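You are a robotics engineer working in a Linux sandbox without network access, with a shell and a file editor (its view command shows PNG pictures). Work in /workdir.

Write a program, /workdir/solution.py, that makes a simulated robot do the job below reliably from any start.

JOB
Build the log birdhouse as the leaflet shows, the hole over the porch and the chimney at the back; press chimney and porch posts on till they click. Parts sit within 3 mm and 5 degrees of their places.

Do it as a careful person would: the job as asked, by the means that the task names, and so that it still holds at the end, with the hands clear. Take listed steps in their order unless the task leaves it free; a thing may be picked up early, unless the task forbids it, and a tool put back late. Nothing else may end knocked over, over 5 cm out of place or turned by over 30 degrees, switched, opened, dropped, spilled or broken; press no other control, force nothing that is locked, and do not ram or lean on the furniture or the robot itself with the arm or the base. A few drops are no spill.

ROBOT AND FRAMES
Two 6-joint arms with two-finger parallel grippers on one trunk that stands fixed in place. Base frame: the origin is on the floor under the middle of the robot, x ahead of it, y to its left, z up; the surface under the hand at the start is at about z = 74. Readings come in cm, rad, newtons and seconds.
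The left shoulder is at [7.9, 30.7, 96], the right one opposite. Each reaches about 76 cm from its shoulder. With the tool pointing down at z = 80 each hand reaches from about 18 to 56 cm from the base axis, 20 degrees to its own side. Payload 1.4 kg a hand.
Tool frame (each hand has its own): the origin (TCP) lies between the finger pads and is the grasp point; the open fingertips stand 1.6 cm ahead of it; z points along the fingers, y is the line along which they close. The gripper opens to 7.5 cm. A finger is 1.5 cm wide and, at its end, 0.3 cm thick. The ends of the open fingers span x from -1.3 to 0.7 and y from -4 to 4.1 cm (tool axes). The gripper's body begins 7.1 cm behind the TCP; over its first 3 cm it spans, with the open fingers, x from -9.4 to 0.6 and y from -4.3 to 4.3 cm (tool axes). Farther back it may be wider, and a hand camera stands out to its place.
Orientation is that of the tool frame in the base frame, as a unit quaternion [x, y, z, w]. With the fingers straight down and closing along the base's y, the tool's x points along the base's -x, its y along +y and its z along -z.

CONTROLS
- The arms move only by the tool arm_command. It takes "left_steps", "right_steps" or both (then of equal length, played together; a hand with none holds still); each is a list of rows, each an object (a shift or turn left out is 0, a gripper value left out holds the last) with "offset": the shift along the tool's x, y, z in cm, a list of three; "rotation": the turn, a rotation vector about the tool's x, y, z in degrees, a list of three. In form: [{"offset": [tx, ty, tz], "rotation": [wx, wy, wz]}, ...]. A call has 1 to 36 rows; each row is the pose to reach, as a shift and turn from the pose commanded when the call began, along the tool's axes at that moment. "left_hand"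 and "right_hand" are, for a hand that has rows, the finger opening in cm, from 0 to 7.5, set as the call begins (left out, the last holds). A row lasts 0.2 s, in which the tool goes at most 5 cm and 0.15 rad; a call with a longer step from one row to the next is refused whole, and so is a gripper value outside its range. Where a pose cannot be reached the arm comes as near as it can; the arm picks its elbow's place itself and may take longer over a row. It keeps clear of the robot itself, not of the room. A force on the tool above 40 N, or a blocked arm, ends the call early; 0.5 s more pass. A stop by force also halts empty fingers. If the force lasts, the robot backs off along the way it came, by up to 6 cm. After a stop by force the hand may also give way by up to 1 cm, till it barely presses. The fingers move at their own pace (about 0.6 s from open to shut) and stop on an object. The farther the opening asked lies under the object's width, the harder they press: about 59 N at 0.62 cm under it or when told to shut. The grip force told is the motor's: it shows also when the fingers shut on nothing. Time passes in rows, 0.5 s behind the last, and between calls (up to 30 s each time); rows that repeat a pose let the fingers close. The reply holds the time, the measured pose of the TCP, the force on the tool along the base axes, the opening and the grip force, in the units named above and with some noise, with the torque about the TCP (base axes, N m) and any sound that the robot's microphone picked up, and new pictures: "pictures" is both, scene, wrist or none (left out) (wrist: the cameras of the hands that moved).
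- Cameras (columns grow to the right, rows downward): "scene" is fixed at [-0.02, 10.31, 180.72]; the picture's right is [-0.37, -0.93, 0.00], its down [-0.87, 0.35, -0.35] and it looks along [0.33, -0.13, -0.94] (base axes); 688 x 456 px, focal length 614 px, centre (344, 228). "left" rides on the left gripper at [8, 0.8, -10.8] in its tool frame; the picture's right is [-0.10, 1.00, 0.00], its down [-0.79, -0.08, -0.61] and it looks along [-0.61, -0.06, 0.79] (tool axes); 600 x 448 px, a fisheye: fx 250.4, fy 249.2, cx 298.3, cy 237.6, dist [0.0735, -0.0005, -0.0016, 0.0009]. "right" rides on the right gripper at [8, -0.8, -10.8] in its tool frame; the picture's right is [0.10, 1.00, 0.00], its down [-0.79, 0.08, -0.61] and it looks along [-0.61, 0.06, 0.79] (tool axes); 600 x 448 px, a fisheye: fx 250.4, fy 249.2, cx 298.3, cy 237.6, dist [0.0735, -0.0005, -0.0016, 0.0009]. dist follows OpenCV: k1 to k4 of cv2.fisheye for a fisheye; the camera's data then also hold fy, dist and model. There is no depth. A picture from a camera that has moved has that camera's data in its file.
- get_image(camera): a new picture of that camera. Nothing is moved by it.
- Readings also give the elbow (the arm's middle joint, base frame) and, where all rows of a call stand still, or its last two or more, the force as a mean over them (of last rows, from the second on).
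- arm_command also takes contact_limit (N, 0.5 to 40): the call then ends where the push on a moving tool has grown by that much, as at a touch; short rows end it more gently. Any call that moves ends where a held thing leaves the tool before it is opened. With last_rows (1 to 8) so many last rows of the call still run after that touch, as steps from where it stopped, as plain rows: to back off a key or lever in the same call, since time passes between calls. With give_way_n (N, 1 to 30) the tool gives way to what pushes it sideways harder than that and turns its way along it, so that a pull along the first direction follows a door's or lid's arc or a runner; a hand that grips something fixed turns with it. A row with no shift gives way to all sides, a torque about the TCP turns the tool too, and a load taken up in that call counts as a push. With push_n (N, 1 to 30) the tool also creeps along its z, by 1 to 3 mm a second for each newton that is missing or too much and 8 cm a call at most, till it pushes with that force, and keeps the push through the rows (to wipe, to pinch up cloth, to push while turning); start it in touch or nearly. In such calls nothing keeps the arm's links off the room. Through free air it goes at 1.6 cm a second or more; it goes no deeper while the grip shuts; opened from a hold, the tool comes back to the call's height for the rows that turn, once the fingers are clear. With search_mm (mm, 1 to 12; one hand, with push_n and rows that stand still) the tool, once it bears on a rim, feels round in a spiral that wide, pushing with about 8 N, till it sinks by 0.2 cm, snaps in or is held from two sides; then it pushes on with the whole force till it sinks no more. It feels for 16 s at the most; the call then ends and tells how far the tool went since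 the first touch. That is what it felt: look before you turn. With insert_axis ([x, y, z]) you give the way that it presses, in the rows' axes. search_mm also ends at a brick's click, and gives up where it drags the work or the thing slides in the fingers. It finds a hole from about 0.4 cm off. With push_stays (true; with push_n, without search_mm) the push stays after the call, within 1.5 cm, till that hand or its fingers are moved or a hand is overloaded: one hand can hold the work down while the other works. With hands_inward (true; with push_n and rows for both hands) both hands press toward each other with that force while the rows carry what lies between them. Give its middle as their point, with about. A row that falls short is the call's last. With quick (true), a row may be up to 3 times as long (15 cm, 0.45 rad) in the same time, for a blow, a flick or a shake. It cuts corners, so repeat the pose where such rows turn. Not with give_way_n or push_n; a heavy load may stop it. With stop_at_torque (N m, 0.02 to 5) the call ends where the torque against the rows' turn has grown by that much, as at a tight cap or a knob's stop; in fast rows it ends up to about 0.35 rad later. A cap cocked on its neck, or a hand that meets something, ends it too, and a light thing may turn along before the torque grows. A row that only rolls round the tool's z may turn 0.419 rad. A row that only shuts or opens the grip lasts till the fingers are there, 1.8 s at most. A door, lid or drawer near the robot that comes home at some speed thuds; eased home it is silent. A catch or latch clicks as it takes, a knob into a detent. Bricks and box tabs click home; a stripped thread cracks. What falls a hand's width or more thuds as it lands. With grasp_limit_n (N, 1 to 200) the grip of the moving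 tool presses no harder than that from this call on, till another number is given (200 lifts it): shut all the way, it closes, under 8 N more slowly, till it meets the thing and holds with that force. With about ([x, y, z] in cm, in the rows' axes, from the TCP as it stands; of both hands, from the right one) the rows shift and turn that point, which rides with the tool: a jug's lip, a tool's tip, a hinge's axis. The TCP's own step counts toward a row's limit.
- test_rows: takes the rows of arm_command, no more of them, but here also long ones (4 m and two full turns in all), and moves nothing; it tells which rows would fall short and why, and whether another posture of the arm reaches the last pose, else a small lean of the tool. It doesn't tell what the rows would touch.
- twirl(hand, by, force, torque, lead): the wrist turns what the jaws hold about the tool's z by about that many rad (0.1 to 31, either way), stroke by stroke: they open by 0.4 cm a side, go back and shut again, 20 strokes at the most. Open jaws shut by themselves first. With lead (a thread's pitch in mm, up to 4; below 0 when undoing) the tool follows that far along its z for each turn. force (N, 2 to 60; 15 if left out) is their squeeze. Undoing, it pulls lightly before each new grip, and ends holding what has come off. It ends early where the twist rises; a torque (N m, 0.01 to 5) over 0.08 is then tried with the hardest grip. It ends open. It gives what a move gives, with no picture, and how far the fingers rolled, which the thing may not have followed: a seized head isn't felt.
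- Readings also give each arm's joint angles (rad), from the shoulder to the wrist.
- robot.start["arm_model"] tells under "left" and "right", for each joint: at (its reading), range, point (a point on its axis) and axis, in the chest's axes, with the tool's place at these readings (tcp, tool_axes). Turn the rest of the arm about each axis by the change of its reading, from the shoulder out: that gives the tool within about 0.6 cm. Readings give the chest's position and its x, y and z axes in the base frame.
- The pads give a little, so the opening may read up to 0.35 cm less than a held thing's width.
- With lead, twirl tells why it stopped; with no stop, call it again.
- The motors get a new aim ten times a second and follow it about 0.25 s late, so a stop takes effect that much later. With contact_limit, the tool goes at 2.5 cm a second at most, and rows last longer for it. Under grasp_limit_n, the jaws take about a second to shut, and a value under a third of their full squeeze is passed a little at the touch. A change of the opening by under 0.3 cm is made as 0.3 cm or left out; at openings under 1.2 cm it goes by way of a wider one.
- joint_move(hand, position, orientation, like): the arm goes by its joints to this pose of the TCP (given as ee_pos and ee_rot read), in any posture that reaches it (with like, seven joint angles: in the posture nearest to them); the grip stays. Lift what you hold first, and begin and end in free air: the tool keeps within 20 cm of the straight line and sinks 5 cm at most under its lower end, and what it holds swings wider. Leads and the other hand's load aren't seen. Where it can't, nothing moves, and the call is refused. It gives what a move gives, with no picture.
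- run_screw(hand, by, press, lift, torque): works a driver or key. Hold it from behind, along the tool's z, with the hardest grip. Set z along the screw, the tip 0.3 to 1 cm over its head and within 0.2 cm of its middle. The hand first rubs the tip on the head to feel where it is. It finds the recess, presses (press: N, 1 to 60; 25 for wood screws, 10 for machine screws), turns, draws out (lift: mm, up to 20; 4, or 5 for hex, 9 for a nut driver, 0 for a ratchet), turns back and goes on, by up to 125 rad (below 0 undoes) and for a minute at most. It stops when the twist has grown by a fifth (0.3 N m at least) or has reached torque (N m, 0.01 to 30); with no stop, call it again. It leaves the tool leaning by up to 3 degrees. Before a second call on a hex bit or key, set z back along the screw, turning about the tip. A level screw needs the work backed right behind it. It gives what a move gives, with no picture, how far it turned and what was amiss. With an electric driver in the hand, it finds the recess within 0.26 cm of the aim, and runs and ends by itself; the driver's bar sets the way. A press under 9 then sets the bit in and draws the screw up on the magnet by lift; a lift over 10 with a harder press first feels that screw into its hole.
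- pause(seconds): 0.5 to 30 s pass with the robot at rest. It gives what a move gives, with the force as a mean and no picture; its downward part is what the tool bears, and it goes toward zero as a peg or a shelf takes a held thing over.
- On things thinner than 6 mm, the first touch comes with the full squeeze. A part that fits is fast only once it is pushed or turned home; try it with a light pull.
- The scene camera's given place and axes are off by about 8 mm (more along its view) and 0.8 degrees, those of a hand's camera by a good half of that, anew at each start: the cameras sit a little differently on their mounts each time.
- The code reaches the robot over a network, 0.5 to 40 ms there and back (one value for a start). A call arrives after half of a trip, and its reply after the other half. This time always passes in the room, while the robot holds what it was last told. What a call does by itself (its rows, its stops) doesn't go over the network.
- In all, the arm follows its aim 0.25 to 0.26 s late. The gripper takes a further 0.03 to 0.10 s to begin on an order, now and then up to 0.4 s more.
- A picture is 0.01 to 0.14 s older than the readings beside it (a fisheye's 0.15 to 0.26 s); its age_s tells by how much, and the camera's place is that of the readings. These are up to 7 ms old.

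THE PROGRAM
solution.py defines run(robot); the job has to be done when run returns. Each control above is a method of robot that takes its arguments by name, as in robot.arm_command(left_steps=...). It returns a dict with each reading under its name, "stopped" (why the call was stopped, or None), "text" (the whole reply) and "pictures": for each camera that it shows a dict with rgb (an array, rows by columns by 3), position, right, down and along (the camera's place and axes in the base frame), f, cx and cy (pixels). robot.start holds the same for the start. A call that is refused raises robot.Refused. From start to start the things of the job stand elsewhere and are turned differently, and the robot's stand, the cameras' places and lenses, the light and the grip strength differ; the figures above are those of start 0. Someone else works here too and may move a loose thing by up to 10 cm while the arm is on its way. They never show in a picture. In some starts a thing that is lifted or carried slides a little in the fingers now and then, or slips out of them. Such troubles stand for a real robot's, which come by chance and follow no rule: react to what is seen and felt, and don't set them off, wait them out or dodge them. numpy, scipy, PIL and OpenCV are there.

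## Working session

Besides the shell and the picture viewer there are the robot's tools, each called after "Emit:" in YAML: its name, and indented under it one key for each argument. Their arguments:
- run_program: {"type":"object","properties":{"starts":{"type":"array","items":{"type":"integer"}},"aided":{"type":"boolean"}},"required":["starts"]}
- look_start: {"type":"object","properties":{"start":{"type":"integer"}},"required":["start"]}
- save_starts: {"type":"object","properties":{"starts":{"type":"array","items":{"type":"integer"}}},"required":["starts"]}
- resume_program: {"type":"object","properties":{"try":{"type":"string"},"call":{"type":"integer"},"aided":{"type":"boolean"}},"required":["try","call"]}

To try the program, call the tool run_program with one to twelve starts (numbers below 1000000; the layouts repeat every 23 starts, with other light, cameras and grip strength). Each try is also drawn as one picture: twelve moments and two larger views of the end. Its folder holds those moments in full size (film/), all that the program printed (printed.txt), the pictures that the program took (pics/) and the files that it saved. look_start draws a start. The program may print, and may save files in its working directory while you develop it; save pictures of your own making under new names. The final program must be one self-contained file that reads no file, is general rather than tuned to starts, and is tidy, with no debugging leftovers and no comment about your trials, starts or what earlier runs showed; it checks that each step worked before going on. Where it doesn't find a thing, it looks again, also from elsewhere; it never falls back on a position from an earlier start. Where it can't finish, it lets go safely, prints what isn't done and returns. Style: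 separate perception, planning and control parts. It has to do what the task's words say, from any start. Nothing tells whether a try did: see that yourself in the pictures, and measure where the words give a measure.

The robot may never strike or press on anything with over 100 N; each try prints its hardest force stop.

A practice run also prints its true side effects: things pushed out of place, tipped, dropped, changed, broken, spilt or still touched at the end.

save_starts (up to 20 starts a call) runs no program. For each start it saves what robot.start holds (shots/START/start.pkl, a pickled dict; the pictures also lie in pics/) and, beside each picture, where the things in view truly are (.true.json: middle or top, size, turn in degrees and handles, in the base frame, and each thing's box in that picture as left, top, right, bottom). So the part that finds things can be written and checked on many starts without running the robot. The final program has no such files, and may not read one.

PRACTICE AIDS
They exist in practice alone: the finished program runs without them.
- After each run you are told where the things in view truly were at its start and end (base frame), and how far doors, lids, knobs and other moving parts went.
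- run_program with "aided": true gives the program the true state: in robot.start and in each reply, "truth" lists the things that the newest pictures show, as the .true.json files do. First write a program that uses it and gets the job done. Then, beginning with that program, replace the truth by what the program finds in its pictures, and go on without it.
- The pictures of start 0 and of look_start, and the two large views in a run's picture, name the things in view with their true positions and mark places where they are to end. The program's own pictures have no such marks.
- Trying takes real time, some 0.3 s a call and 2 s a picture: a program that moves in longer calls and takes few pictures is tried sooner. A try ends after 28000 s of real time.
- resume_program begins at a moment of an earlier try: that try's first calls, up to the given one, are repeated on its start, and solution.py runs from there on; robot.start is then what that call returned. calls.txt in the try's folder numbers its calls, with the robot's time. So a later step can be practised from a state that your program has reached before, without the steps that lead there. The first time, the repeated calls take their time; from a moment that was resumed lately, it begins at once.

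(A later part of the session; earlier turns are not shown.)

```bash
cd /workdir; cat src/70_job.py
```

```text
# =============================================================================
# The job
# =============================================================================

# The left hand's poses for looking over the table: x, y, z, yaw, pitch, lean. The right hand mirrors them.
SURVEY = [(36, 12, 96, -25, -2, 0), (43, 9, 94, -35, 8, 0), (28, 9, 93, -40, -15, 0), (40, 6, 94, -50, 25, 0),
          (43, 12, 95, 15, 0, -12), (40, 18, 95, -80, 12, -2), (38, 22, 96, -25, 8, 25), (47, 25, 94, -5, 3, 0),
          (30, 26, 92, 0, -20, 0), (41, 40, 95, -10, -5, 0), (41, 37, 96, -70, -10, 0)]
PARK = (27, 37, 100, 0, 0, 0)
# One picture leaves the depth uncertain, so further tries at a seat aim nearer to the camera or farther from it.
DOWEL_PROBES, PEG_PROBES = (0.0, 0.0, 0.15, -0.15, 0.0), (0.2, 0.55, -0.15, 0.85, 0.35, -0.5)
PRESSES = (12, 18, 24, 30, 35)  # newtons, tried in turn till the click comes


def mirrored(model, x, y, z, yaw, pitch, lean):
    return aim((x, y * model.outward, z), yaw * model.outward, pitch, lean * model.outward)


class Builder:
    """Keeps track of the house and the loose parts, and builds seat by seat."""

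    def __init__(self, robot):
        arms = [Arm(robot, side) for side in SIDES]
        self.arms, self.models = {arm.model: arm for arm in arms}, [arm.model for arm in arms]
        self.start_views = [View(arm.model, robot.start, robot.start["pictures"][arm.side]) for arm in arms]
        self.floor, self.built, self.loose, self.ground = None, {}, [], None
        self.sited, self.house_moved, self.house_seen = False, False, False
        self.leads, self.failed, self.attempt = [], [], None
        self.surveys, self.faults, self.stuck, self.postponed = 0, {}, [], False

    @property
    def house(self):
        return [self.floor, *self.built.values()] if self.floor else []

    @property
    def room(self):
        return Room(self.house + self.loose, self.ground, self.failed)

    @property
    def todo(self):
        return [seat for seat in SEATS if seat not in self.built]

    @property
    def missing(self):
        at_hand = self.loose + [arm.held for arm in self.arms.values() if arm.held]
        return Counter(seat.kind for seat in self.todo) - Counter(thing.kind for thing in at_hand)

    def move_house(self, floor_pose):
        for thing in self.built.values():
            thing.pose = floor_pose @ inverse(self.floor.pose) @ thing.pose
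        self.floor.pose = floor_pose

    # ---- Getting about ------------------------------------------------------

    def try_travel(self, arm, tool, opening=None):
        """Takes one hand to a pose by a clear way, with the other one parked; False if there is none."""
        for other in self.arms.values():
            if other is not arm:
                self.park(other)
        return self._travel(arm, tool, opening)

    def _travel(self, arm, tool, opening):
        limb = Limb(arm.model, max(arm.opening, opening or 0), arm.held)
        route = plan_route(limb, self.room, arm.tool, tool, loaded=bool(arm.held))
        if route is None or not arm.can_follow(route):
            return False
        arm.parked = False
        arm.follow(route, opening)
        return True

    def travel(self, arm, tool, opening=None):
        if not self.try_travel(arm, tool, opening):
            raise Trouble(f"the {arm.side} hand has no clear way")

    def park(self, arm, opening=None):
        if not arm.parked and not self._travel(arm, mirrored(arm.model, *PARK), opening):
            raise Trouble(f"the {arm.side} hand has no clear way back")
        arm.parked = True

    # ---- Looking ------------------------------------------------------------

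    def survey(self, offset=0.0):
        """Views of the whole table from both hands."""
        views = []
        for model, arm in self.arms.items():
            for row in SURVEY:
                tools = raised(shift(offset, offset) @ mirrored(model, *row), np.array([0.0, 4.0, 8.0]))
                clear = Room(self.room.things).clearance(tools, Limb(model, WIDEST))[:, 0] > 1.5
                tools = tools[clear & (model.angles_for(tools)[1] > 0)]
                if len(tools) and self.try_travel(arm, tools[0], WIDEST):
                    views.append(arm.look())
        return views

    def look_at(self, place, distance=24, count=2, suits=lambda eye: True):
        """Views of a place from different directions, by the arm that is better placed."""
        for model in sorted(self.models, key=lambda m: norm(place - m.base) + 8 * self.arms[m].parked
                            + 50 * bool(self.arms[m].held)):
            arm, views, tools = self.arms[model], [], look_poses(model, self.room, place, distance)
            eyes = [(tool @ model.mount())[:3, 3] for tool in tools]
            for tool, eye in [(tool, eye) for tool, eye in zip(tools, eyes) if suits(eye)][:60]:
                fresh = all(unit(eye - place) @ unit(view.eye - place) < 0.88 for view in views)
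                if fresh and len(views) < count and self.try_travel(arm, tool, None if arm.held else WIDEST):
                    views.append(arm.look())
            if views:
                return views
        return []

    def get_bearings(self):
        """Calibrates both arms on the kit and finds all its parts."""
        information = []
        for view in self.start_views:
            self.park(self.arms[view.model], opening=2.5)
            information.append(measure_mount(view.model, [view, self.arms[view.model].look()]))
        measured = [model.errors.copy() for model in self.models]
        for offset in (0.0, -2.0, 2.0):
            for model, errors in zip(self.models, measured):
                model.errors = errors.copy()
            views = self.survey(offset)
            self.floor = Calibration(self.models, information).run(views)
            if self.floor:
                return self.search(views)
        raise Trouble("the birdhouse floor was not found")

    def search(self, views):
        """Finds the parts that are not accounted for, looking closer wherever there is a sign of one."""
        leads, self.leads, visited, first = self.leads, [], [], self.ground is None
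        for _ in range(10):
            places = list(leads)
            if views:
                found, doubtful = find_parts(views, self.missing, self.room.things)
                self.loose += found
                ground = Ground(views, self.room.things)
                self.ground = ground if first else self.ground
                places += likely_places(ground, doubtful, self.missing, self.room.things) if self.missing else []
            places = [place for place in places if all(norm(place - other) > 7 for other in visited)]
            if not self.missing or not places:
                return
            visited.append(places[0])
            fresh = self.look_at(places[0], 28 if self.missing[ROOF] else 22)
            self.forget_moved(fresh)
            views = views + fresh

    def search_everywhere(self):
        self.surveys += 1
        views = self.survey(2.5 * np.sin(2 * self.surveys))
        self.forget_moved(views)
        self.search(views)
        for seat in self.open_seats():
            if self.missing[seat.kind]:
                raise Trouble(f"a {seat.kind.name} is not found")

    def forget_moved(self, views):
        """Strikes the loose parts that the views do not show where they were."""
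        for thing in list(self.loose):
            others = self.room.without(thing).things
            near = [view for view in best_views(views, thing, others, 2) if norm(view.eye - thing.middle) < 35]
            fit = Fit(near, [thing], others, ON_TABLE * (0.3, 0.3, 1, 1, 1, 0.3), restarts=6)
            if fit.count > 0.12 * len(thing.shape.points):
                absent = fit.support < 0.45 and support_for(near, thing, others) < 0.55
                if absent or thing.kind in LOGS and fit.support < 0.9 and other_length(near, thing, others):
                    self.loose.remove(thing)

    def check_surroundings(self, view, but=None):
        """Notices loose parts that are no longer where they were."""
        things = self.room.things
        for thing in self.loose:
            if thing is not but and has_gone(view, thing, [other for other in things if other is not thing]):
                self.lose(thing)

    def lose(self, thing):
        self.loose.remove(thing)
        raise Lost(f"a {thing.kind.name} is not where it was", thing.middle)

    def locate_house(self, view, others=()):
        """The floor's pose as this view shows it; less proof will do if the house has only just been seen."""
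        fit = sight_house(view, self.house, self.loose + list(others))
        if fit.support < (0.33 if self.house_seen else 0.5):
            raise HouseMoved("the house does not look as expected")
        self.house_seen = True
        self.move_house(level(self.floor.at(fit.pose)))
        return fit.pose

    def find_house(self):
        """Looks for the house from afar, after it has been moved."""
        for distance in (30, 36):
            for view in self.look_at(self.floor.pose[:3, 3] + (0, 0, 3), distance):
                fit = refind_house(view, self.house, self.loose)
                if fit:
                    self.house_moved, self.house_seen = False, True
                    return self.move_house(level(self.floor.at(fit.pose)))
        raise Trouble("the house is not found again")

    # ---- Handling parts -----------------------------------------------------

    def grasp(self, arm, tool, width):
        """Comes down on a grip from above and shuts the fingers."""
        arm.glide(raised(tool, 1.8), step=0.6)
        arm.learn_lag()
        arm.glide(raised(tool, 0.6))
        arm.learn_lag()
        arm.glide(tool)
        arm.set_opening(0)
        return arm.opening > 0.55 * min(width, 2.0) and arm.opening < width + 0.35

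    def see_loose(self, view, thing, hold):
        """The pose of a loose part as this view shows it, if the hold planned for it still suits."""
        self.check_surroundings(view, but=thing)
        others = self.room.without(thing).things
        fit = sight_part(view, hold.thing, others)
        if fit.support < 0.5:
            self.lose(thing)
        thing.pose = level(thing.at(fit.pose))
        if thing.kind in LOGS and fit.support < 0.9 and other_length([view], thing, others):
            self.lose(thing)
        distance, angle = gap(fit.pose, hold.thing.pose)
        if distance > 1.0 or angle > 8 * DEG:
            raise Changed(f"the {thing.kind.name} lies otherwise than planned for")
        return fit.pose

    def pick(self, thing, hold):
        """Looks at a loose part once more, then takes it up."""
        arm, self.attempt, self.house_seen = self.arms[hold.model], hold, False
        if thing.kind is CHIMNEY and not end_on((raised(hold.tool, HOVER) @ arm.model.mount())[:3, 3], thing):
            for view in self.look_at(thing.middle, 19, 1, lambda eye: end_on(eye + (0, 0, 4), thing)):
                self.see_loose(view, thing, hold)
        self.travel(arm, raised(hold.tool, HOVER), hold.opening)
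        tool = self.see_loose(arm.look(), thing, hold) @ hold.grip
        if not self.grasp(arm, tool, hold.width):
            arm.set_opening(hold.opening)
            arm.glide(raised(tool, HOVER), step=1)
            self.failed.append(hold)
            self.lose(thing)
        self.loose.remove(thing)
        arm.held, arm.grip_width = thing.at(inverse(hold.grip)), arm.opening
        arm.glide(raised(tool, HOVER), step=0.8)
        return arm

    def see_held(self, arm, view):
        """The part in the hand, where this view shows it."""
        fit = sight_held(view, arm.held)
        if fit.support < 0.45:
            raise Trouble(f"the {arm.held.kind.name} is not seen in the hand")
        arm.held.pose = inverse(view.tool) @ fit.pose
        return arm.held.at(fit.pose)

    def set_down(self, arm, hold):
        """Puts the held part on the table and sees where it has come to lie."""
        self.attempt = hold
        self.travel(arm, raised(hold.tool, HOVER))
        view = arm.look()
        self.check_surroundings(view)
        tool = hold.tool
        if arm.held.kind in LOGS + GABLES and hold.width > 1.5:
            tool = hold.thing.pose @ inverse(self.see_held(arm, view).pose) @ view.tool
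        arm.glide(raised(tool, 1.0), step=0.6)
        arm.learn_lag()
        arm.glide(raised(tool, -0.05))
        arm.set_opening(hold.opening)
        arm.held = None
        arm.glide(raised(tool, HOVER), step=0.8)
        fit = sight_part(arm.look(), hold.thing.at(level(hold.thing)), self.room.things)
        if fit.support < 0.6:
            raise Lost(f"the {hold.thing.kind.name} did not stay where it was put", hold.thing.middle)
        self.loose.append(hold.thing.at(level(hold.thing.at(fit.pose))))

    def put_down(self, arm):
        hold = plan_put_down(arm.model, self.room, arm.held, arm.grip_width + 0.12, arm.tool)
        if hold is None:
            raise Trouble(f"there is no place to put down the {arm.held.kind.name}")
        self.set_down(arm, hold)

    def carry_out(self, move):
        self.set_down(self.pick(move.thing, move.take), move.give)

    # ---- Bringing the floor within reach --------------------------------------

    def prepare_site(self):
        """Slides the floor to where the arms reach all the seats, once what is in the way has been put aside."""
        choice = choose_site(self.models, self.room, self.house, self.todo, self.stuck)
        if choice is None:
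            raise NotYet("there is no place where the arms reach all round the house")
        site, movers = choice
        way = floor_way(self.floor.pose, site)
        for thing in (thing for thing in movers if thing not in self.stuck):
            room = self.room.with_(bulk(house_before(last_seat(thing.kind), site), 1.0))
            takes = find_holds(self.models, self.room, thing)
            move = plan_stopover(self.models, room, thing, takes, {}, [self.floor.at(where) for where in way] + [thing])
            if move is None:
                return self.stuck.append(thing)
            self.carry_out(move)
        if max(gap(site, self.floor.pose)) < 0.01:
            self.sited = True
        elif any(in_floors_way(way, thing, spare=0.3) for thing in self.loose):
            raise NotYet("the floor's way can't be cleared")
        else:
            self.slide_floor(site)

    def slide_floor(self, site):
        hold, way = plan_slide(self.models, self.room, self.house, site)
        if hold is None:
            raise NotYet("no hand can get hold of the floor")
        self.attempt, self.house_seen = hold, False
        arm, grip = self.arms[hold.model], inverse(self.floor.pose) @ hold.tool
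        rise = TABLE + DOWEL_TOP + 2.5 - hold.tool[Z, 3]
        self.travel(arm, raised(hold.tool, rise), hold.opening)
        view = arm.look()
        self.check_surroundings(view)
        seen = self.locate_house(view)
        if gap(seen, way[0])[0] > 1.5:
            raise Changed("the floor stands otherwise than planned for")
        if self.grasp(arm, seen @ grip, hold.width):
            arm.slide(floor_way(self.floor.pose, way[-1], 30) @ inverse(self.floor.pose) @ raised(seen, 0.15) @ grip)
            self.move_house(level(self.floor.at(arm.tool @ inverse(grip))))
        self.house_seen = False
        arm.set_opening(hold.opening)
        arm.glide(raised(arm.tool, rise), step=0.8)
        self.locate_house(arm.look())

    # ---- Building -----------------------------------------------------------

    def open_seats(self):
        """The seats of the leaflet's first step that is not done."""
        return next(seats for seats in ([seat for seat in step if seat not in self.built] for step in LEAFLET) if seats)

    def fill(self, seats):
        """Makes the next move toward filling one of the seats."""
        for seat in seats:
            candidates = [thing for thing in self.loose if thing.kind is seat.kind]
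            move, final = plan_delivery(self.models, self.room, candidates, seat.on(self.floor.pose), seat.entry + 2.2)
            if final:
                return self.insert(self.pick(move.thing, move.take), seat, move.give)
            if move:
                return self.carry_out(move)
        self.make_way(seats[0])

    def make_way(self, seat):
        """Moves a loose part that keeps the hands from a seat or from its part; failing that, the house."""
        goal = seat.on(self.floor.pose)
        tests = [(goal, lambda room: firm_holds(self.models, room, goal, seat.entry + 2.2))]
        tests += [(thing, lambda room, thing=thing: find_holds(self.models, room, thing))
                  for thing in self.loose if thing.kind is seat.kind]
        for target, is_free in tests:
            move = None if is_free(self.room) else plan_unblocking(self.models, self.room, self.loose, target, is_free)
            if move:
                return self.carry_out(move)
        self.sited = False
        raise Trouble(f"there is no way to bring a {seat.kind.name} to its place")

    def hand_over(self, arm):
        """Goes on with a part that is still in the hand after a setback: to its seat, or else to the table."""
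        self.see_held(arm, arm.look())
        for seat in (seat for seat in self.open_seats() if seat.kind is arm.held.kind and (self.sited or self.built)):
            hold = hold_as_it_is(arm.model, self.room, arm.held, arm.grip_width + 0.12, seat.on(self.floor.pose),
                                 seat.entry + 2.2)
            if hold and not self.room.reluctance(arm.model, hold.tool):
                return self.insert(arm, seat, hold)
        self.put_down(arm)

    def take_aim(self, arm, seat, place):
        """Where the held part should go and where it is, from one picture of both the part and the house."""
        view = arm.look()
        part = self.see_held(arm, view)
        floor_pose = self.locate_house(view, [part])
        house = [thing.at(floor_pose @ inverse(self.floor.pose) @ thing.pose) for thing in self.house]
        bearer = house.pop(self.house.index(self.built.get(seat.bearer, self.floor)))
        return sight_closely(view, bearer, house + [part]) @ place, part

    def line_up(self, arm, seat, place, planned, nearer):
        """Brings the held part just over its dowels or peg, so much nearer to the camera than they seem to be.

        Returns the tool pose that seats it.
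        """
        tool, probe = planned, pose(p=nearer * unit(planned[:3, X] * (1, 1, 0)))
        for height in (1.0, 0.6, 0.6, 0.6):
            tool, before = probe @ self.take_aim(arm, seat, place)[0] @ inverse(arm.held.pose), tool
            distance, angle = gap(tool, before)
            if height < 1 and distance < 0.25 and angle < 1.5 * DEG:
                break
            if distance > 0.8 or angle > 4 * DEG:
                if not hold_as_it_is(arm.model, self.room, arm.held, arm.grip_width, seat.on(self.floor.pose), seat.entry):
                    raise Trouble(f"the {seat.kind.name} has slid too far in the hand")
                arm.glide(raised(tool, seat.entry + 1.6))
            arm.glide(raised(tool, seat.entry + height + 0.3))
            arm.learn_lag()
            arm.glide(raised(tool, seat.entry + height))
        arm.settle(raised(tool, seat.entry + 0.3))
        return tool

    def thread(self, arm, seat, place, tool):
        """Lowers the lined-up part to its seat, and looks on the way whether it has gone on."""
        arm.glide(raised(tool, seat.entry - 1.0), step=0.2)
        if arm.clicked:
            return True
        goal, part = self.take_aim(arm, seat, place)
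        aside, above = misfit(part, goal)
        if above > seat.entry - 0.4 or aside > (1.0 if seat.clicks else 0.3):
            return False
        way = goal[:3, 3] - part.pose[:3, 3]
        tool = pose(p=way * (0, 0, 1) if seat.clicks else way) @ arm.tool
        if seat.kind in LOGS:
            arm.sway_down(raised(tool, -0.2), 1.1, 0.3)
        else:
            arm.glide(raised(tool, -0.1), step=0.5)
        return seat.clicks or arm.tool[Z, 3] < tool[Z, 3] + 0.6

    def press_home(self, arm, seat):
        """Presses the part on its peg harder and harder till it clicks."""
        for force in PRESSES:
            if not arm.clicked:
                arm.press_down((arm.read @ arm.held.pose)[:3, 3], force)
        if not arm.clicked:
            self.faults[seat] = "did not click"

    def insert(self, arm, seat, hold):
        """Puts the held part on its seat, lets go and makes sure that it sits."""
        self.attempt, arm.clicked = hold, False
        bearer_pose = self.floor.pose @ seat.bearer.pose if seat.bearer else self.floor.pose
        place, tool = inverse(bearer_pose) @ hold.thing.pose, hold.tool
        self.travel(arm, raised(tool, seat.entry + 2.2))
        for nearer in PEG_PROBES if seat.clicks else DOWEL_PROBES:
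            tool = self.line_up(arm, seat, place, tool, nearer)
            if self.thread(arm, seat, place, tool):
                break
            arm.glide(raised(tool, seat.entry + 1.6))
        else:
            raise Trouble(f"the {seat.kind.name} does not go on")
        if seat.clicks:
            self.press_home(arm, seat)
        self.let_go(arm, seat, hold.opening)

    def let_go(self, arm, seat, opening):
        """Leaves the part on its seat. If it is seen to sit too high, it is taken again and worked down."""
        tool, arm.held, self.built[seat] = arm.tool, None, seat.on(self.floor.pose)
        for sway in (0.4, 0.55, 0.7, None):
            arm.set_opening(opening)
            arm.glide(raised(tool, seat.entry + 2.2), step=1.0)
            if self.height_over_seat(arm.look(), seat) < (0.13 if seat.kind in LOGS else 0.4) or seat.clicks:
                break
            if sway is None:
                self.faults[seat] = "sat too high when it was let go"
            elif self.grasp(arm, tool, arm.grip_width):
                arm.sway_down(raised(tool, -0.6), 1.2, sway)

    def height_over_seat(self, view, seat):
        """How much too high a part lies that has been put on the house."""
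        part = self.built[seat]
        floor_pose = self.locate_house(view)
        house = [thing.at(floor_pose @ inverse(self.floor.pose) @ thing.pose) for thing in self.house if thing is not part]
        goal = seat.on(floor_pose)
        fit = Fit([view], [goal], house, PLAY * (2, 2, 4, 8, 8, 4), MEDIUM, restarts=6)
        if seat is ROOF_SEAT and fit.support > 0.5:
            part.pose = self.floor.pose @ inverse(floor_pose) @ fit.pose
        self.note(seat, fit)
        if fit.support < 0.4:
            raise Lost(f"the {seat.kind.name} is not seen on its seat", self.built.pop(seat).middle)
        return misfit(part.at(fit.pose), goal.pose)[1]

    def note(self, *a):
        pass

    def step(self):
        """Does the one thing that is due."""
        self.attempt = None
        holder = next((arm for arm in self.arms.values() if arm.held), None)
        if self.house_moved:
            self.find_house()
        elif holder:
            self.hand_over(holder)
        elif self.leads:
            self.search([])
        elif any(self.missing[seat.kind] for seat in self.open_seats()):
            self.search_everywhere()
        elif not self.sited and not self.postponed:
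            self.prepare_site()
        else:
            self.stuck, self.postponed = [], False
            self.fill(self.open_seats())

    def recover(self, trouble):
        """Gets the hands clear after a setback and notes what has to be looked into."""
        if isinstance(trouble, Lost):
            self.leads.append(trouble.place)
        elif isinstance(trouble, HouseMoved):
            self.house_moved = True
        elif isinstance(trouble, NotYet):
            self.postponed = True
        elif self.attempt and not isinstance(trouble, Changed):
            self.failed.append(self.attempt)
        for arm in self.arms.values():
            if not arm.parked:
                self.get_clear(arm)

    def get_clear(self, arm):
        """Lifts a hand straight up out of the work, and notices if it has lost its part."""
        arm.stand_still()
        if arm.held and not arm.grips_something:
            self.leads.append(np.r_[apply(arm.tool, arm.held.middle)[:2], TABLE + 1])
            arm.held = None
        elif not arm.held and arm.squeezes:
            arm.set_opening(arm.opening + 1.2)
        tools = raised(arm.tool, np.arange(0, 13.0))
        tools = tools[np.cumprod(arm.model.angles_for(tools)[1] > 0) > 0]
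        if len(tools):
            clear = self.room.clearance(tools, Limb(arm.model, arm.opening, arm.held))[:, 0]
            arm.glide(tools[np.argmax(np.minimum(clear, 1.4) + 0.001 * np.minimum(tools[:, Z, 3], TABLE + 9))], step=0.6)

    def build(self):
        self.get_bearings()
        while self.todo:
            self.advance()

    def advance(self):
        """Takes steps till one more part is in place."""
        left, setbacks = len(self.todo), 0
        for _ in range(40):
            try:
                self.step()
            except Trouble as trouble:
                setbacks += 1
                if setbacks > 10:
                    raise
                print(f"Setback: {trouble}.")
                with contextlib.suppress(Trouble):
                    self.recover(trouble)
            if len(self.todo) < left:
                return
        raise Trouble("the work gets no further")

    def finish(self):
        """Puts down whatever a hand still holds and takes the hands away."""
        for arm in self.arms.values():
            if arm.held:
                with contextlib.suppress(Trouble):
                    self.put_down(arm)
            with contextlib.suppress(Trouble):
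                self.park(arm)


def run(robot):
    builder = Builder(robot)
    try:
        builder.build()
    except Trouble as trouble:
        print(f"Stopped: {trouble}.")
    builder.finish()
    for seat, fault in builder.faults.items():
        print(f"A {seat.kind.name} {fault}.")
    left = Counter(seat.kind.name for seat in builder.todo)
    print("Not in place: " + ", ".join(f"{count} x {name}" for name, count in left.items()) if left
          else "The birdhouse is built.")
```

```bash
cd /workdir; cat src/40_perception.py | sed -n 1,480p
```

```text
# =============================================================================
# Perception: pictures, edge fits, finding parts, and calibration
# =============================================================================

def ramp(value, low, high):
    return np.clip((value - low) / (high - low), 0, 1)


def sample(image, pixels, how=cv2.INTER_LINEAR):
    """Image values at a 2-D array of pixel positions; zero outside."""
    return cv2.remap(image, np.ascontiguousarray(pixels, np.float32), None, how)


class View:
    """A fisheye picture of a wrist camera, with the pose of the camera and its hand."""

    def __init__(self, model, reply, picture):
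        self.model, self.opening = model, reply[model.side + "_width"]
        self.read = read_pose(reply, model.side)
        self.given_mount = inverse(self.read) @ camera_pose(picture)
        self.focal = np.array([picture["f"], picture["fy"]])
        self.centre = np.array([picture["cx"], picture["cy"]]) - 0.5
        self.distortion = np.r_[np.array(picture["dist"])[::-1], 1]
        self.rgb = picture["rgb"]
        red, green, blue = np.moveaxis(self.rgb.astype(np.float32), 2, 0)
        tones = np.dstack([(red + green + blue) / 3, red - blue, 1.5 * green - 0.75 * (red + blue)])
        self.tones = cv2.GaussianBlur(tones, (0, 0), 0.6)
        self.wobble = np.zeros(6)
        self._colours = None
        self.place()
        self.open = self._open_pixels()

    def camera_for(self, errors):
        return self.model.true_pose(self.read, errors) @ self.given_mount @ self.model.mount_error(errors)

    def place(self):
        self.camera = self.camera_for(self.model.errors) @ from_twist(self.wobble)
        self.tool = self.camera @ inverse(self.given_mount @ self.model.mount_error())
        self.eye = self.camera[:3, 3]

    def pixels_of(self, local):
        """Pixel positions of points in the camera's frame."""
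        across = np.hypot(local[..., X], local[..., Y]) + 1e-9
        angle = np.arctan2(across, local[..., Z])
        scale = angle * np.polyval(self.distortion, angle * angle) / across
        return local[..., :2] * scale[..., None] * self.focal + self.centre

    def project(self, points):
        return self.pixels_of((points - self.eye) @ self.camera[:3, :3])

    def _open_pixels(self):
        """Mask of the pixels inside the lens that the hand does not cover."""
        mask = np.zeros(self.rgb.shape[:2], np.uint8)
        cv2.circle(mask, tuple(int(c) for c in self.centre), 296, 1, -1)
        for piece in hand_pieces(self.opening):
            points = (piece[:, None] + piece[None]).reshape(-1, 3) / 2
            outline = cv2.convexHull(self.project(apply(self.tool, points)).round().astype(np.int32))
            cv2.fillConvexPoly(mask, outline, 0)
        return cv2.erode(mask, np.ones((7, 7)), borderValue=0).astype(np.float32)

    def shows(self, points):
        """Which points fall on open pixels."""
        if not len(points):
            return np.zeros(0, bool)
        return sample(self.open, self.project(points)[None], cv2.INTER_NEAREST)[0] > 0

    @property
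    def colours(self):
        """How warm, green, bright, brick red and unlike the table each pixel is, from 0 to 1."""
        if self._colours is None:
            self._colours = self._classify()
        return self._colours

    def _classify(self):
        smooth = cv2.GaussianBlur(self.rgb.astype(np.float32), (0, 0), 0.8)
        red, green, blue = np.moveaxis(np.log(smooth + 15) - 0.6 * np.log(268 - smooth), 2, 0)
        tint = np.dstack([red - blue, green - (red + blue) / 2, (red + green + blue) / 3])
        spots = np.array(list(itertools.product(np.arange(30, 62), np.arange(-45, 46), [TABLE])))
        spots = spots[self.shows(spots)]
        seen = sample(tint, self.project(spots)[None])[0] if len(spots) > 50 else tint[self.open > 0]
        table = np.median(seen[seen[:, 0] <= np.median(seen[:, 0])], axis=0)
        tint[..., 2] -= table[2]
        tint[..., :2] -= table[:2] * np.exp(0.5 * np.minimum(tint[..., 2:], 0))
        bare = (np.abs(tint) < (0.22, 0.08, 0.5)).all(2) * self.open
        local = cv2.resize(np.dstack([tint * bare[..., None], bare]), None, fx=0.25, fy=0.25,
                           interpolation=cv2.INTER_AREA)
        local = cv2.resize(cv2.GaussianBlur(local, (0, 0), 6), self.open.shape[::-1])
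        warmth, greenness, light = np.moveaxis(tint - local[..., :3] / (local[..., 3:] + 0.02), 2, 0)
        green = ramp(greenness - 0.3 * np.maximum(warmth, 0), 0.12, 0.24) * (1 - ramp(light, 0.9, 1.3))
        warm, bright = ramp(warmth, 0.18, 0.34), ramp(light, 0.2, 0.45)
        solid = np.maximum.reduce([warm, green, bright])
        red = ramp(-greenness - 0.15 * warmth, 0.04, 0.11) * ramp(warmth, 0.1, 0.25)
        red = cv2.morphologyEx(red, cv2.MORPH_CLOSE, cv2.getStructuringElement(cv2.MORPH_ELLIPSE, (7, 7)))
        return np.dstack([np.maximum(warm, bright) * (1 - green), green, bright * (1 - ramp(warmth, 0.3, 0.6)),
                          red, solid]).astype(np.float32)

    def hidden(self, points, things, own=None):
        """Which points lie behind any of the things."""
        hidden = np.zeros(len(points), bool)
        for thing in things:
            into, rest = inverse(thing.pose), np.flatnonzero(~hidden)
            grow, short = (-0.01, 0.05) if thing is own else (0.04, 0.3)
            hidden[rest] = thing.shape.hides(apply(into, self.eye), apply(into, points[rest]), grow, short)
        return hidden


class Edges:
    """Model edge points of one rigid body that a view should show, and where it shows them."""

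    def __init__(self, view, points, tangents, clarity=1.0):
        self.view, self.points, self.tangents, self.clarity = view, points, tangents, clarity

    @classmethod
    def of(cls, view, body, others):
        """The edges of a body, which is a list of things; the first one gives the frame."""
        points, tangents, clarity = [], [], []
        for thing in body:
            shape = thing.shape
            toward = unit(apply(inverse(thing.pose), view.eye) - shape.points)
            facing = np.sort([(toward * shape.left).sum(1), (toward * shape.right).sum(1)], axis=0)
            keep = np.flatnonzero((facing[1] > 0) & ((facing[0] <= 0) | shape.sharp & (facing[0] > 0.25)))
            keep = keep[view.shows(apply(thing.pose, shape.points[keep]))]
            keep = keep[norm(apply(thing.pose, shape.points[keep]) - view.eye) > 8]
            keep = keep[~view.hidden(apply(thing.pose, shape.points[keep]), list(body) + list(others), thing)]
            local = inverse(body[0].pose) @ thing.pose
            points.append(apply(local, shape.points[keep]))
            tangents.append(shape.tangents[keep] @ local[:3, :3].T)
            clarity.append(shape.clarity[keep])
        return cls(view, np.vstack(points), np.vstack(tangents), np.concatenate(clarity))

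    def search(self, relative, reach):
        """Finds the picture's edge near each point, for the body at a pose in the camera's frame."""
        expected = self.view.pixels_of(apply(relative, self.points))
        stretch = 100 * (self.view.pixels_of(apply(relative, self.points + 0.01 * self.tangents)) - expected)
        along, self.weights = unit(stretch), self.clarity * np.clip(norm(stretch) / 2.5, 0.4, 3)
        self.normals = along[:, ::-1] * (-1, 1)
        offsets = np.arange(-reach - 1.5, reach + 1.6, 0.5)
        slope = self._slopes(expected, along, offsets)
        before, here, after = slope[:, :-2], slope[:, 1:-1], slope[:, 2:]
        merit = here * (here >= before) * (here > after) * np.exp(-0.5 * (offsets[2:-2] / (0.62 * reach)) ** 2)
        best = np.arange(len(merit)), merit.argmax(1)
        bend = np.minimum(before[best] - 2 * here[best] + after[best], -1e-3)
        found = offsets[2:-2][best[1]] + np.clip(0.25 * (before[best] - after[best]) / bend, -0.5, 0.5)
        self.pixels = expected + found[:, None] * self.normals
        self.strength = np.where(merit[best] > 0, here[best], 0)

    def _slopes(self, pixels, along, offsets):
        lines = pixels[:, None] + offsets[:, None] * self.normals[:, None]
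        profile = sum(sample(self.view.tones, lines + side * along[:, None], cv2.INTER_CUBIC)
                      for side in (-1.2, 0, 1.2)) / 3
        return norm(profile[:, 2:] - profile[:, :-2])

    def misses(self, relative):
        return ((self.pixels - self.view.pixels_of(apply(relative, self.points))) * self.normals).sum(1)

    def jacobian(self, relative):
        """Pixels that each point moves across its edge for a twist of the body."""
        steps = relative @ pose(p=1e-3 * np.eye(4, 3))
        across = (self.view.pixels_of(apply(steps, self.points)) * self.normals).sum(2)
        slopes = (across[:3] - across[3]).T * 1e3
        return np.c_[slopes, np.cross(self.points, slopes)]

    def equations(self, relative, tolerance):
        """Normal equations for a twist of the body, with far misses weighted down."""
        miss, jacobian = self.misses(relative), self.jacobian(relative)
        weight = 0.8 * self.weights * ramp(self.strength, 3, 25) ** 2 / (1 + (miss / tolerance) ** 2) ** 2
        return jacobian.T * weight @ jacobian, jacobian.T @ (weight * miss)

    def agreement(self, relative):
        """From 0 to 1 for each point: how surely the picture has an edge there."""
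        return ramp(self.strength, 4, 12) * (1 - ramp(np.abs(self.misses(relative)), 0.7, 1.5))


class Outline(Edges):
    """Edges that are only sought where a large convex thing ends and the table begins."""

    def _slopes(self, pixels, along, offsets):
        outward = np.sign(((pixels - (pixels.min(0) + pixels.max(0)) / 2) * self.normals).sum(1))[:, None]

        def solid(distances):
            return np.mean([sample(self.view.colours, pixels[:, None] + (offsets[1:-1] + d * outward)[..., None]
                                   * self.normals[:, None])[..., SOLID] for d in distances], axis=0)

        return 40 * np.maximum(solid((-1, -3, -6, -10, -15)) - solid((1, 2, 3)) - 0.4, 0)


class Mortar(Edges):
    """The pale joints between a chimney's bricks, which show its distance and tilt better than its outline does."""

    @classmethod
    def of(cls, view, body, others):
        eye = apply(inverse(body[0].pose), view.eye)
        faces = [face for face in turn(Z, np.arange(4) * np.pi / 2) if unit(eye - BRICK_FACE * face[:, X]) @ face[:, X] > 0.35]
        lines = np.array([MORTAR_LINES @ face.T for face in faces]).reshape(-1, 2, 3)
        lines = lines[view.shows(apply(body[0].pose, lines[:, 0]))]
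        return cls(view, lines[:, 0], lines[:, 1])

    def _slopes(self, pixels, along, offsets):
        def paleness(across):
            lines = pixels[:, None] + (offsets[1:-1, None] + across) * self.normals[:, None]
            return sum(sample(self.view.tones, lines + side * along[:, None], cv2.INTER_CUBIC)
                       for side in (-1, 0, 1)) @ (1, -0.3, 0)

        return np.maximum(paleness(0) - (paleness(-2.5) + paleness(2.5)) / 2, 0)


COARSE, MEDIUM, FINE = (10, 7, 5, 3, 2, 2), (5, 3, 2, 2), (3, 2, 2)
ON_TABLE = np.array([1.0, 1.0, 0.08, 0.15 * DEG, 0.15 * DEG, 10 * DEG])
FREE = np.array([1.0, 1.0, 1.0, 3 * DEG, 3 * DEG, 5 * DEG])
NEARBY = np.array([0.3, 0.3, 0.2, 0.4 * DEG, 0.4 * DEG, 1 * DEG])
PLAY = np.array([0.07, 0.07, 0.04, 0.12 * DEG, 0.12 * DEG, 0.3 * DEG])
IN_HAND = np.array([0.25, 0.05, 0.25, 0.7 * DEG, 2 * DEG, 0.7 * DEG])
SLID = np.array([0.9, 0.07, 0.6, 1 * DEG, 12 * DEG, 1 * DEG])
WOBBLE = np.array([0.04] * 3 + [0.07 * DEG] * 3)


class Fit:
    """Moves a body from its given pose till its edges lie on those of the views.

    The spread tells how far it may be off, along and about the axes of a frame.
    The support is the share of its expected edges that the pictures confirm.
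    While that is poor, the fit starts again from other poses.
    """

    def __init__(self, views, body, others=(), spread=ON_TABLE, reaches=MEDIUM, frame=None, restarts=0,
                 enough=0.82, finder=Edges):
        self.start = body[0].pose
        into_axes = adjoint(inverse(pose(p=self.start[:3, 3]) if frame is None else frame) @ self.start)
        self.prior = into_axes.T / spread ** 2 @ into_axes
        self.edges = [e for e in (finder.of(view, body, others) for view in views) if len(e.points) >= 8]
        self.count = sum(len(edges.points) for edges in self.edges)
        best = self._descend(self.start, reaches)
        if restarts and self.edges:
            best = self._descend(self._improve(best, restarts, enough)[1], (2,))
        self.support, self.pose = best

    def _improve(self, best, restarts, enough):
        """Tries steps that move the edges by a few pixels, and now and then a fresh start."""
        jacobian = np.vstack([edges.jacobian(self.relative(edges)) for edges in self.edges])
        visible = jacobian.T @ jacobian / len(jacobian)
        near, far = (np.linalg.cholesky(np.linalg.inv(m)) for m in (2 * self.prior + visible / 6, 1.5 * self.prior))
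        for number, kick in enumerate(np.random.default_rng(0).normal(size=(restarts, 6))):
            if best[0] > enough:
                break
            if number % 3 == 2:
                result = self._descend(self.start @ from_twist(far @ kick), COARSE)
            else:
                result = self._descend(best[1] @ from_twist(near @ kick), MEDIUM)
            best = max(best, result, key=self._merit)
        return best

    def _merit(self, result):
        support, where = result
        offset = to_twist(inverse(self.start) @ where)
        return support - 0.03 * np.log1p(offset @ self.prior @ offset / 4)

    def _descend(self, start, reaches):
        self.pose = start
        for reach in reaches:
            for edges in self.edges:
                edges.search(self.relative(edges), reach)
            for _ in range(2):
                stiffness, pull = self.prior, -self.prior @ to_twist(inverse(self.start) @ self.pose)
                for edges in self.edges:
                    matrix, vector = self._equations(edges, 0.4 * reach, shaky=len(self.edges) > 1)
                    stiffness, pull = stiffness + matrix, pull + vector
                self.pose = self.pose @ from_twist(np.linalg.solve(stiffness, pull))
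        confirmed = sum(edges.weights @ edges.agreement(self.relative(edges)) for edges in self.edges)
        return confirmed / (sum(edges.weights.sum() for edges in self.edges) + 5), self.pose

    def relative(self, edges):
        return inverse(edges.view.camera) @ self.pose

    def _equations(self, edges, tolerance, shaky):
        matrix, vector = edges.equations(self.relative(edges), tolerance)
        if not shaky:
            return matrix, vector
        carry = adjoint(inverse(self.relative(edges)))
        soften = np.linalg.inv(np.eye(6) + matrix @ (carry * WOBBLE ** 2) @ carry.T)
        return soften @ matrix, soften @ vector


class RedPatch:
    """The brick red that one view shows about a chimney's place, on a level grid through its middle."""

    BRICKS, CAP = (Shape([piece], step=2) for piece in CHIMNEY_SHAPE.pieces)

    def __init__(self, view, chimney, others):
        offsets = np.array(list(itertools.product(np.arange(-6.5, 6.6, 0.2), repeat=2)))
        cells = chimney.middle + np.insert(offsets[norm(offsets) < 6.5], Z, 0, axis=1)
        cells = cells[view.shows(cells)]
        self.eye, self.cells = view.eye, cells[~view.hidden(cells + 0.3 * (cells - view.eye), others)]
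        self.red = sample(view.colours, view.project(self.cells)[None])[0, :, RED] if len(self.cells) else np.zeros(0)
        self.shows_bricks = self.red.sum() > 30

    def _covered(self, where):
        eye, beyond = (apply(inverse(where), p) for p in (self.eye, self.cells + 0.5 * (self.cells - self.eye)))
        covered = self.BRICKS.hides(eye, beyond, 0, 0)
        if eye[Z] > self.CAP.low[Z]:
            covered[covered] = ~self.CAP.hides(eye, beyond[covered], 0, 0)
        return covered

    def match(self, where):
        """Shifts a chimney onto the red; returns how well its bricks then cover that, and its pose."""
        covered = self._covered(where)
        for _ in range(2):
            if self.shows_bricks and covered.any():
                where = pose(p=np.average(self.cells, 0, self.red) - self.cells[covered].mean(0)) @ where
                covered = self._covered(where)
        return (self.red[covered].sum() + 8) / (np.maximum(self.red, covered).sum() + 8), where


class BrickMatch:
    """Places a chimney on the table so that its bricks cover the red in the views, most exactly in the first.

    Its edges would not serve: the mortar has stronger ones, and the cap may be as grey as the table.
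    One view alone may not tell where the cap is.
    """

    def __init__(self, views, chimney, others):
        self.patches = sorted((RedPatch(view, chimney, others) for view in views), key=lambda p: not p.shows_bricks)
        self.count, self.support, self.pose = sum(len(p.cells) for p in self.patches) // 20, 0.0, chimney.pose
        if not any(patch.shows_bricks for patch in self.patches):
            return
        flat = pose(p=np.r_[chimney.middle[:2], TABLE])
        starts = [flat @ spin(Z, yaw * DEG) @ rests[0] for rests, span in zip(CHIMNEY.rests, (360, 90))
                  for yaw in range(0, span, 15)]

        def merit(result):
            return result[0] + 0.015 * result[1][:3, Z] @ chimney.pose[:3, Z]

        best = max(map(self._match, starts), key=merit)
        for step in np.array([7, 4, 2]) * DEG:
            turned_a_bit = (turned_about_middle(chimney.at(best[1]), side * step).pose for side in (1, 0, -1))
            best = max(map(self._match, turned_a_bit), key=merit)
        self.support = best[0]
        self.pose = min(best[1] @ CHIMNEY.symmetries, key=lambda where: gap(where, chimney.pose)[1])

    def _match(self, start):
        cover, where = self.patches[0].match(start)
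        further = [patch.match(where) for patch in self.patches[1:]]
        return np.mean([cover] + [share - 0.06 * max(gap(where, there)[0] - 0.7, 0) for share, there in further]), where


def best_views(views, thing, others, count):
    """The views that show a thing largest and most fully."""
    probes = apply(thing.pose, thing.kind.hull.points[::3])
    probes += 0.15 * (thing.middle - probes)
    rated = []
    for view in views:
        shown = view.shows(probes)
        if shown.mean() > 0.3:
            shown[shown] = ~view.hidden(probes[shown], others)
            offset = view.eye - thing.middle
            rated.append((shown.mean() ** 2 * (0.3 + unit(offset)[Z]) / norm(offset) ** 2, view))
    return [view for merit, view in sorted(rated, key=lambda r: -r[0])[:count] if merit > 0]


def colour_share(views, thing, others=()):
    """How much of what the views show at a thing's place has its colour."""
    probes = apply(thing.pose, thing.kind.hull.points)
    probes += 0.3 * (probes.mean(0) - probes)
    values = [np.zeros(1)]
    for view in views:
        shown = probes[view.shows(probes)]
        shown = shown[~view.hidden(shown, others)]
        if len(shown):
            values.append(sample(view.colours, view.project(shown)[None])[0, :, thing.kind.colour])
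    return np.concatenate(values).mean()


class Map:
    """What the views show at a few heights over the table, as seen from above."""

    CELL, HEIGHTS = 0.4, (1.0, 3.5, 6.0)

    def __init__(self, views, others=(), low=(12, -64), high=(80, 60), heights=HEIGHTS):
        xs, ys = (np.arange(a, b, self.CELL) for a, b in zip(low, high))
        self.cells = np.stack(np.meshgrid(xs, ys, indexing="ij"), -1)
        self.heights = heights
        masks = [self._mask(view, others) for view in views]
        self.layers = [self._layer(views, masks, TABLE + height) for height in heights]

    @staticmethod
    def _mask(view, others):
        mask = view.open.copy()
        for piece in (apply(thing.pose, p) for thing in others for p in thing.shape.pieces):
            if apply(inverse(view.camera), piece)[:, Z].min() > 0:
                cv2.fillConvexPoly(mask, cv2.convexHull(view.project(piece).round().astype(np.int32)), 0)
        return mask

    def _layer(self, views, masks, z):
        points = np.insert(self.cells, Z, z, axis=-1)
        total, weights = 0.7e-3, 1e-3
        for view, mask in zip(views, masks):
            pixels, offset = view.project(points), view.eye - points
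            weight = (sample(mask, pixels) * (30 / norm(offset)) ** 2 * unit(offset)[..., Z] ** 2)[..., None]
            total, weights = total + weight * sample(view.colours, pixels), weights + weight
        return ramp(total / weights, 0.45, 0.92).astype(np.float32)

    def candidates(self, kind, rest):
        """Yields the matches (score, pose on the table) of a kind in a resting pose, best first."""
        reach = int(kind.hull.radius / self.CELL) + 4
        grid = np.stack(np.meshgrid(*[np.arange(-reach, reach + 1) * self.CELL] * 2, indexing="ij"), -1)
        yaws = np.arange(0, np.pi, (15 if kind.hull.radius < 4 else 6) * DEG)
        scores = np.array([self._match(kind, spin(Z, yaw) @ rest, grid) for yaw in yaws])
        best = scores.max(0)
        while True:
            cell = np.unravel_index(best.argmax(), best.shape)
            where = pose(turn(Z, yaws[scores[:, cell[0], cell[1]].argmax()]), np.r_[self.cells[cell], TABLE])
            yield best[cell], where
            best[self.under(Thing(kind, where @ rest), 1.2)] = -1

    def under(self, thing, margin):
        """Mask of the cells that a thing stands on."""
        points = np.insert(self.cells.reshape(-1, 2), Z, TABLE + self.heights[0], axis=1)
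        near = thing.kind.hull.distance(apply(inverse(thing.pose), points), margin + 0.1) < margin
        return near.reshape(self.cells.shape[:2])

    def erase(self, thing):
        self.layers[0][self.under(thing, 0.4)] = 0

    def _match(self, kind, where, grid):
        distances = [kind.hull.distance(apply(inverse(where), np.insert(grid.reshape(-1, 2), Z, z, axis=1)), 3)
                     .reshape(grid.shape[:2]) for z in self.heights]
        inside = [(d < -0.1) / (np.array(distances) < -0.1).sum() for d in distances]
        around = [(d > 0.35) & (distances[0] < 1.1) for d in distances]
        shares = np.array([0.7, 0.2, 0.1][:len(self.heights)])
        score = 0
        for layer, body, ring, share in zip(self.layers, inside, around, shares / shares.sum()):
            for channel, kernel in ((kind.colour, body), (SOLID, -share * ring / ring.sum())):
                if kernel.any():
                    score = score + cv2.filter2D(layer[..., channel], -1, kernel, borderType=cv2.BORDER_CONSTANT)
        return score


class Ground:
    """The table top: how far it surely reaches toward the robot, and where things stand that are not known parts."""

    FOREIGN_HEIGHT = 22.0

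    def __init__(self, views, things):
        chart = Map(views, things, heights=(0.3,))
        self.origin, self.size = chart.cells[0, 0], chart.cells.shape[:2]
        feet = np.vstack([apply(thing.pose, thing.shape.corners) for thing in things])[:, :2]
        sides = ConvexHull(np.vstack([feet, feet + (40, 0)])).equations
        self.inside = -(chart.cells @ sides[:, :2].T + sides[:, 2]).max(-1)
        solid = (chart.layers[0][..., SOLID] > 0.65) & (self.field(things) > 0.8)
        solid = (solid & (chart.cells[..., X] > feet[:, X].min() + 1)).astype(np.uint8)
        solid = cv2.morphologyEx(solid, cv2.MORPH_OPEN, np.ones((2, 2)))
        self.foreign = self._distances(1 - solid) - self._distances(solid)
        _, _, stats, centres = cv2.connectedComponentsWithStats(solid)
        areas, places = stats[1:, cv2.CC_STAT_AREA] * Map.CELL ** 2, self.origin + centres[1:, ::-1] * Map.CELL
        self.blobs = [(area, np.r_[place, TABLE + 1]) for area, place in zip(areas, places) if area > 2]

    @staticmethod
    def _distances(mask):
        return np.minimum(cv2.distanceTransform(mask, cv2.DIST_L2, 5) * Map.CELL, 50)

    def _cells(self, points):
        return ((points[..., :2] - self.origin) / Map.CELL).round().astype(np.int32)

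    def field(self, things):
        """Each cell's distance from the things, as seen from above."""
        free = np.ones(self.size, np.uint8)
        for thing in things:
            corners = self._cells(apply(thing.pose, thing.shape.corners))
            cv2.fillConvexPoly(free, cv2.convexHull(np.ascontiguousarray(corners[:, ::-1])), 0)
        return self._distances(free)

    def lookup(self, field, points):
        return field[tuple(np.moveaxis(np.clip(self._cells(points), 0, np.array(self.size) - 1), -1, 0))]

    def from_foreign(self, points):
        return np.maximum(self.lookup(self.foreign, points), points[..., Z] - TABLE - self.FOREIGN_HEIGHT)


def rest_of(thing):
    """The way of resting on the table that is nearest to the thing's pose."""
    rests = np.array(list(itertools.chain(*thing.kind.rests)))[:, None] @ thing.kind.symmetries
```

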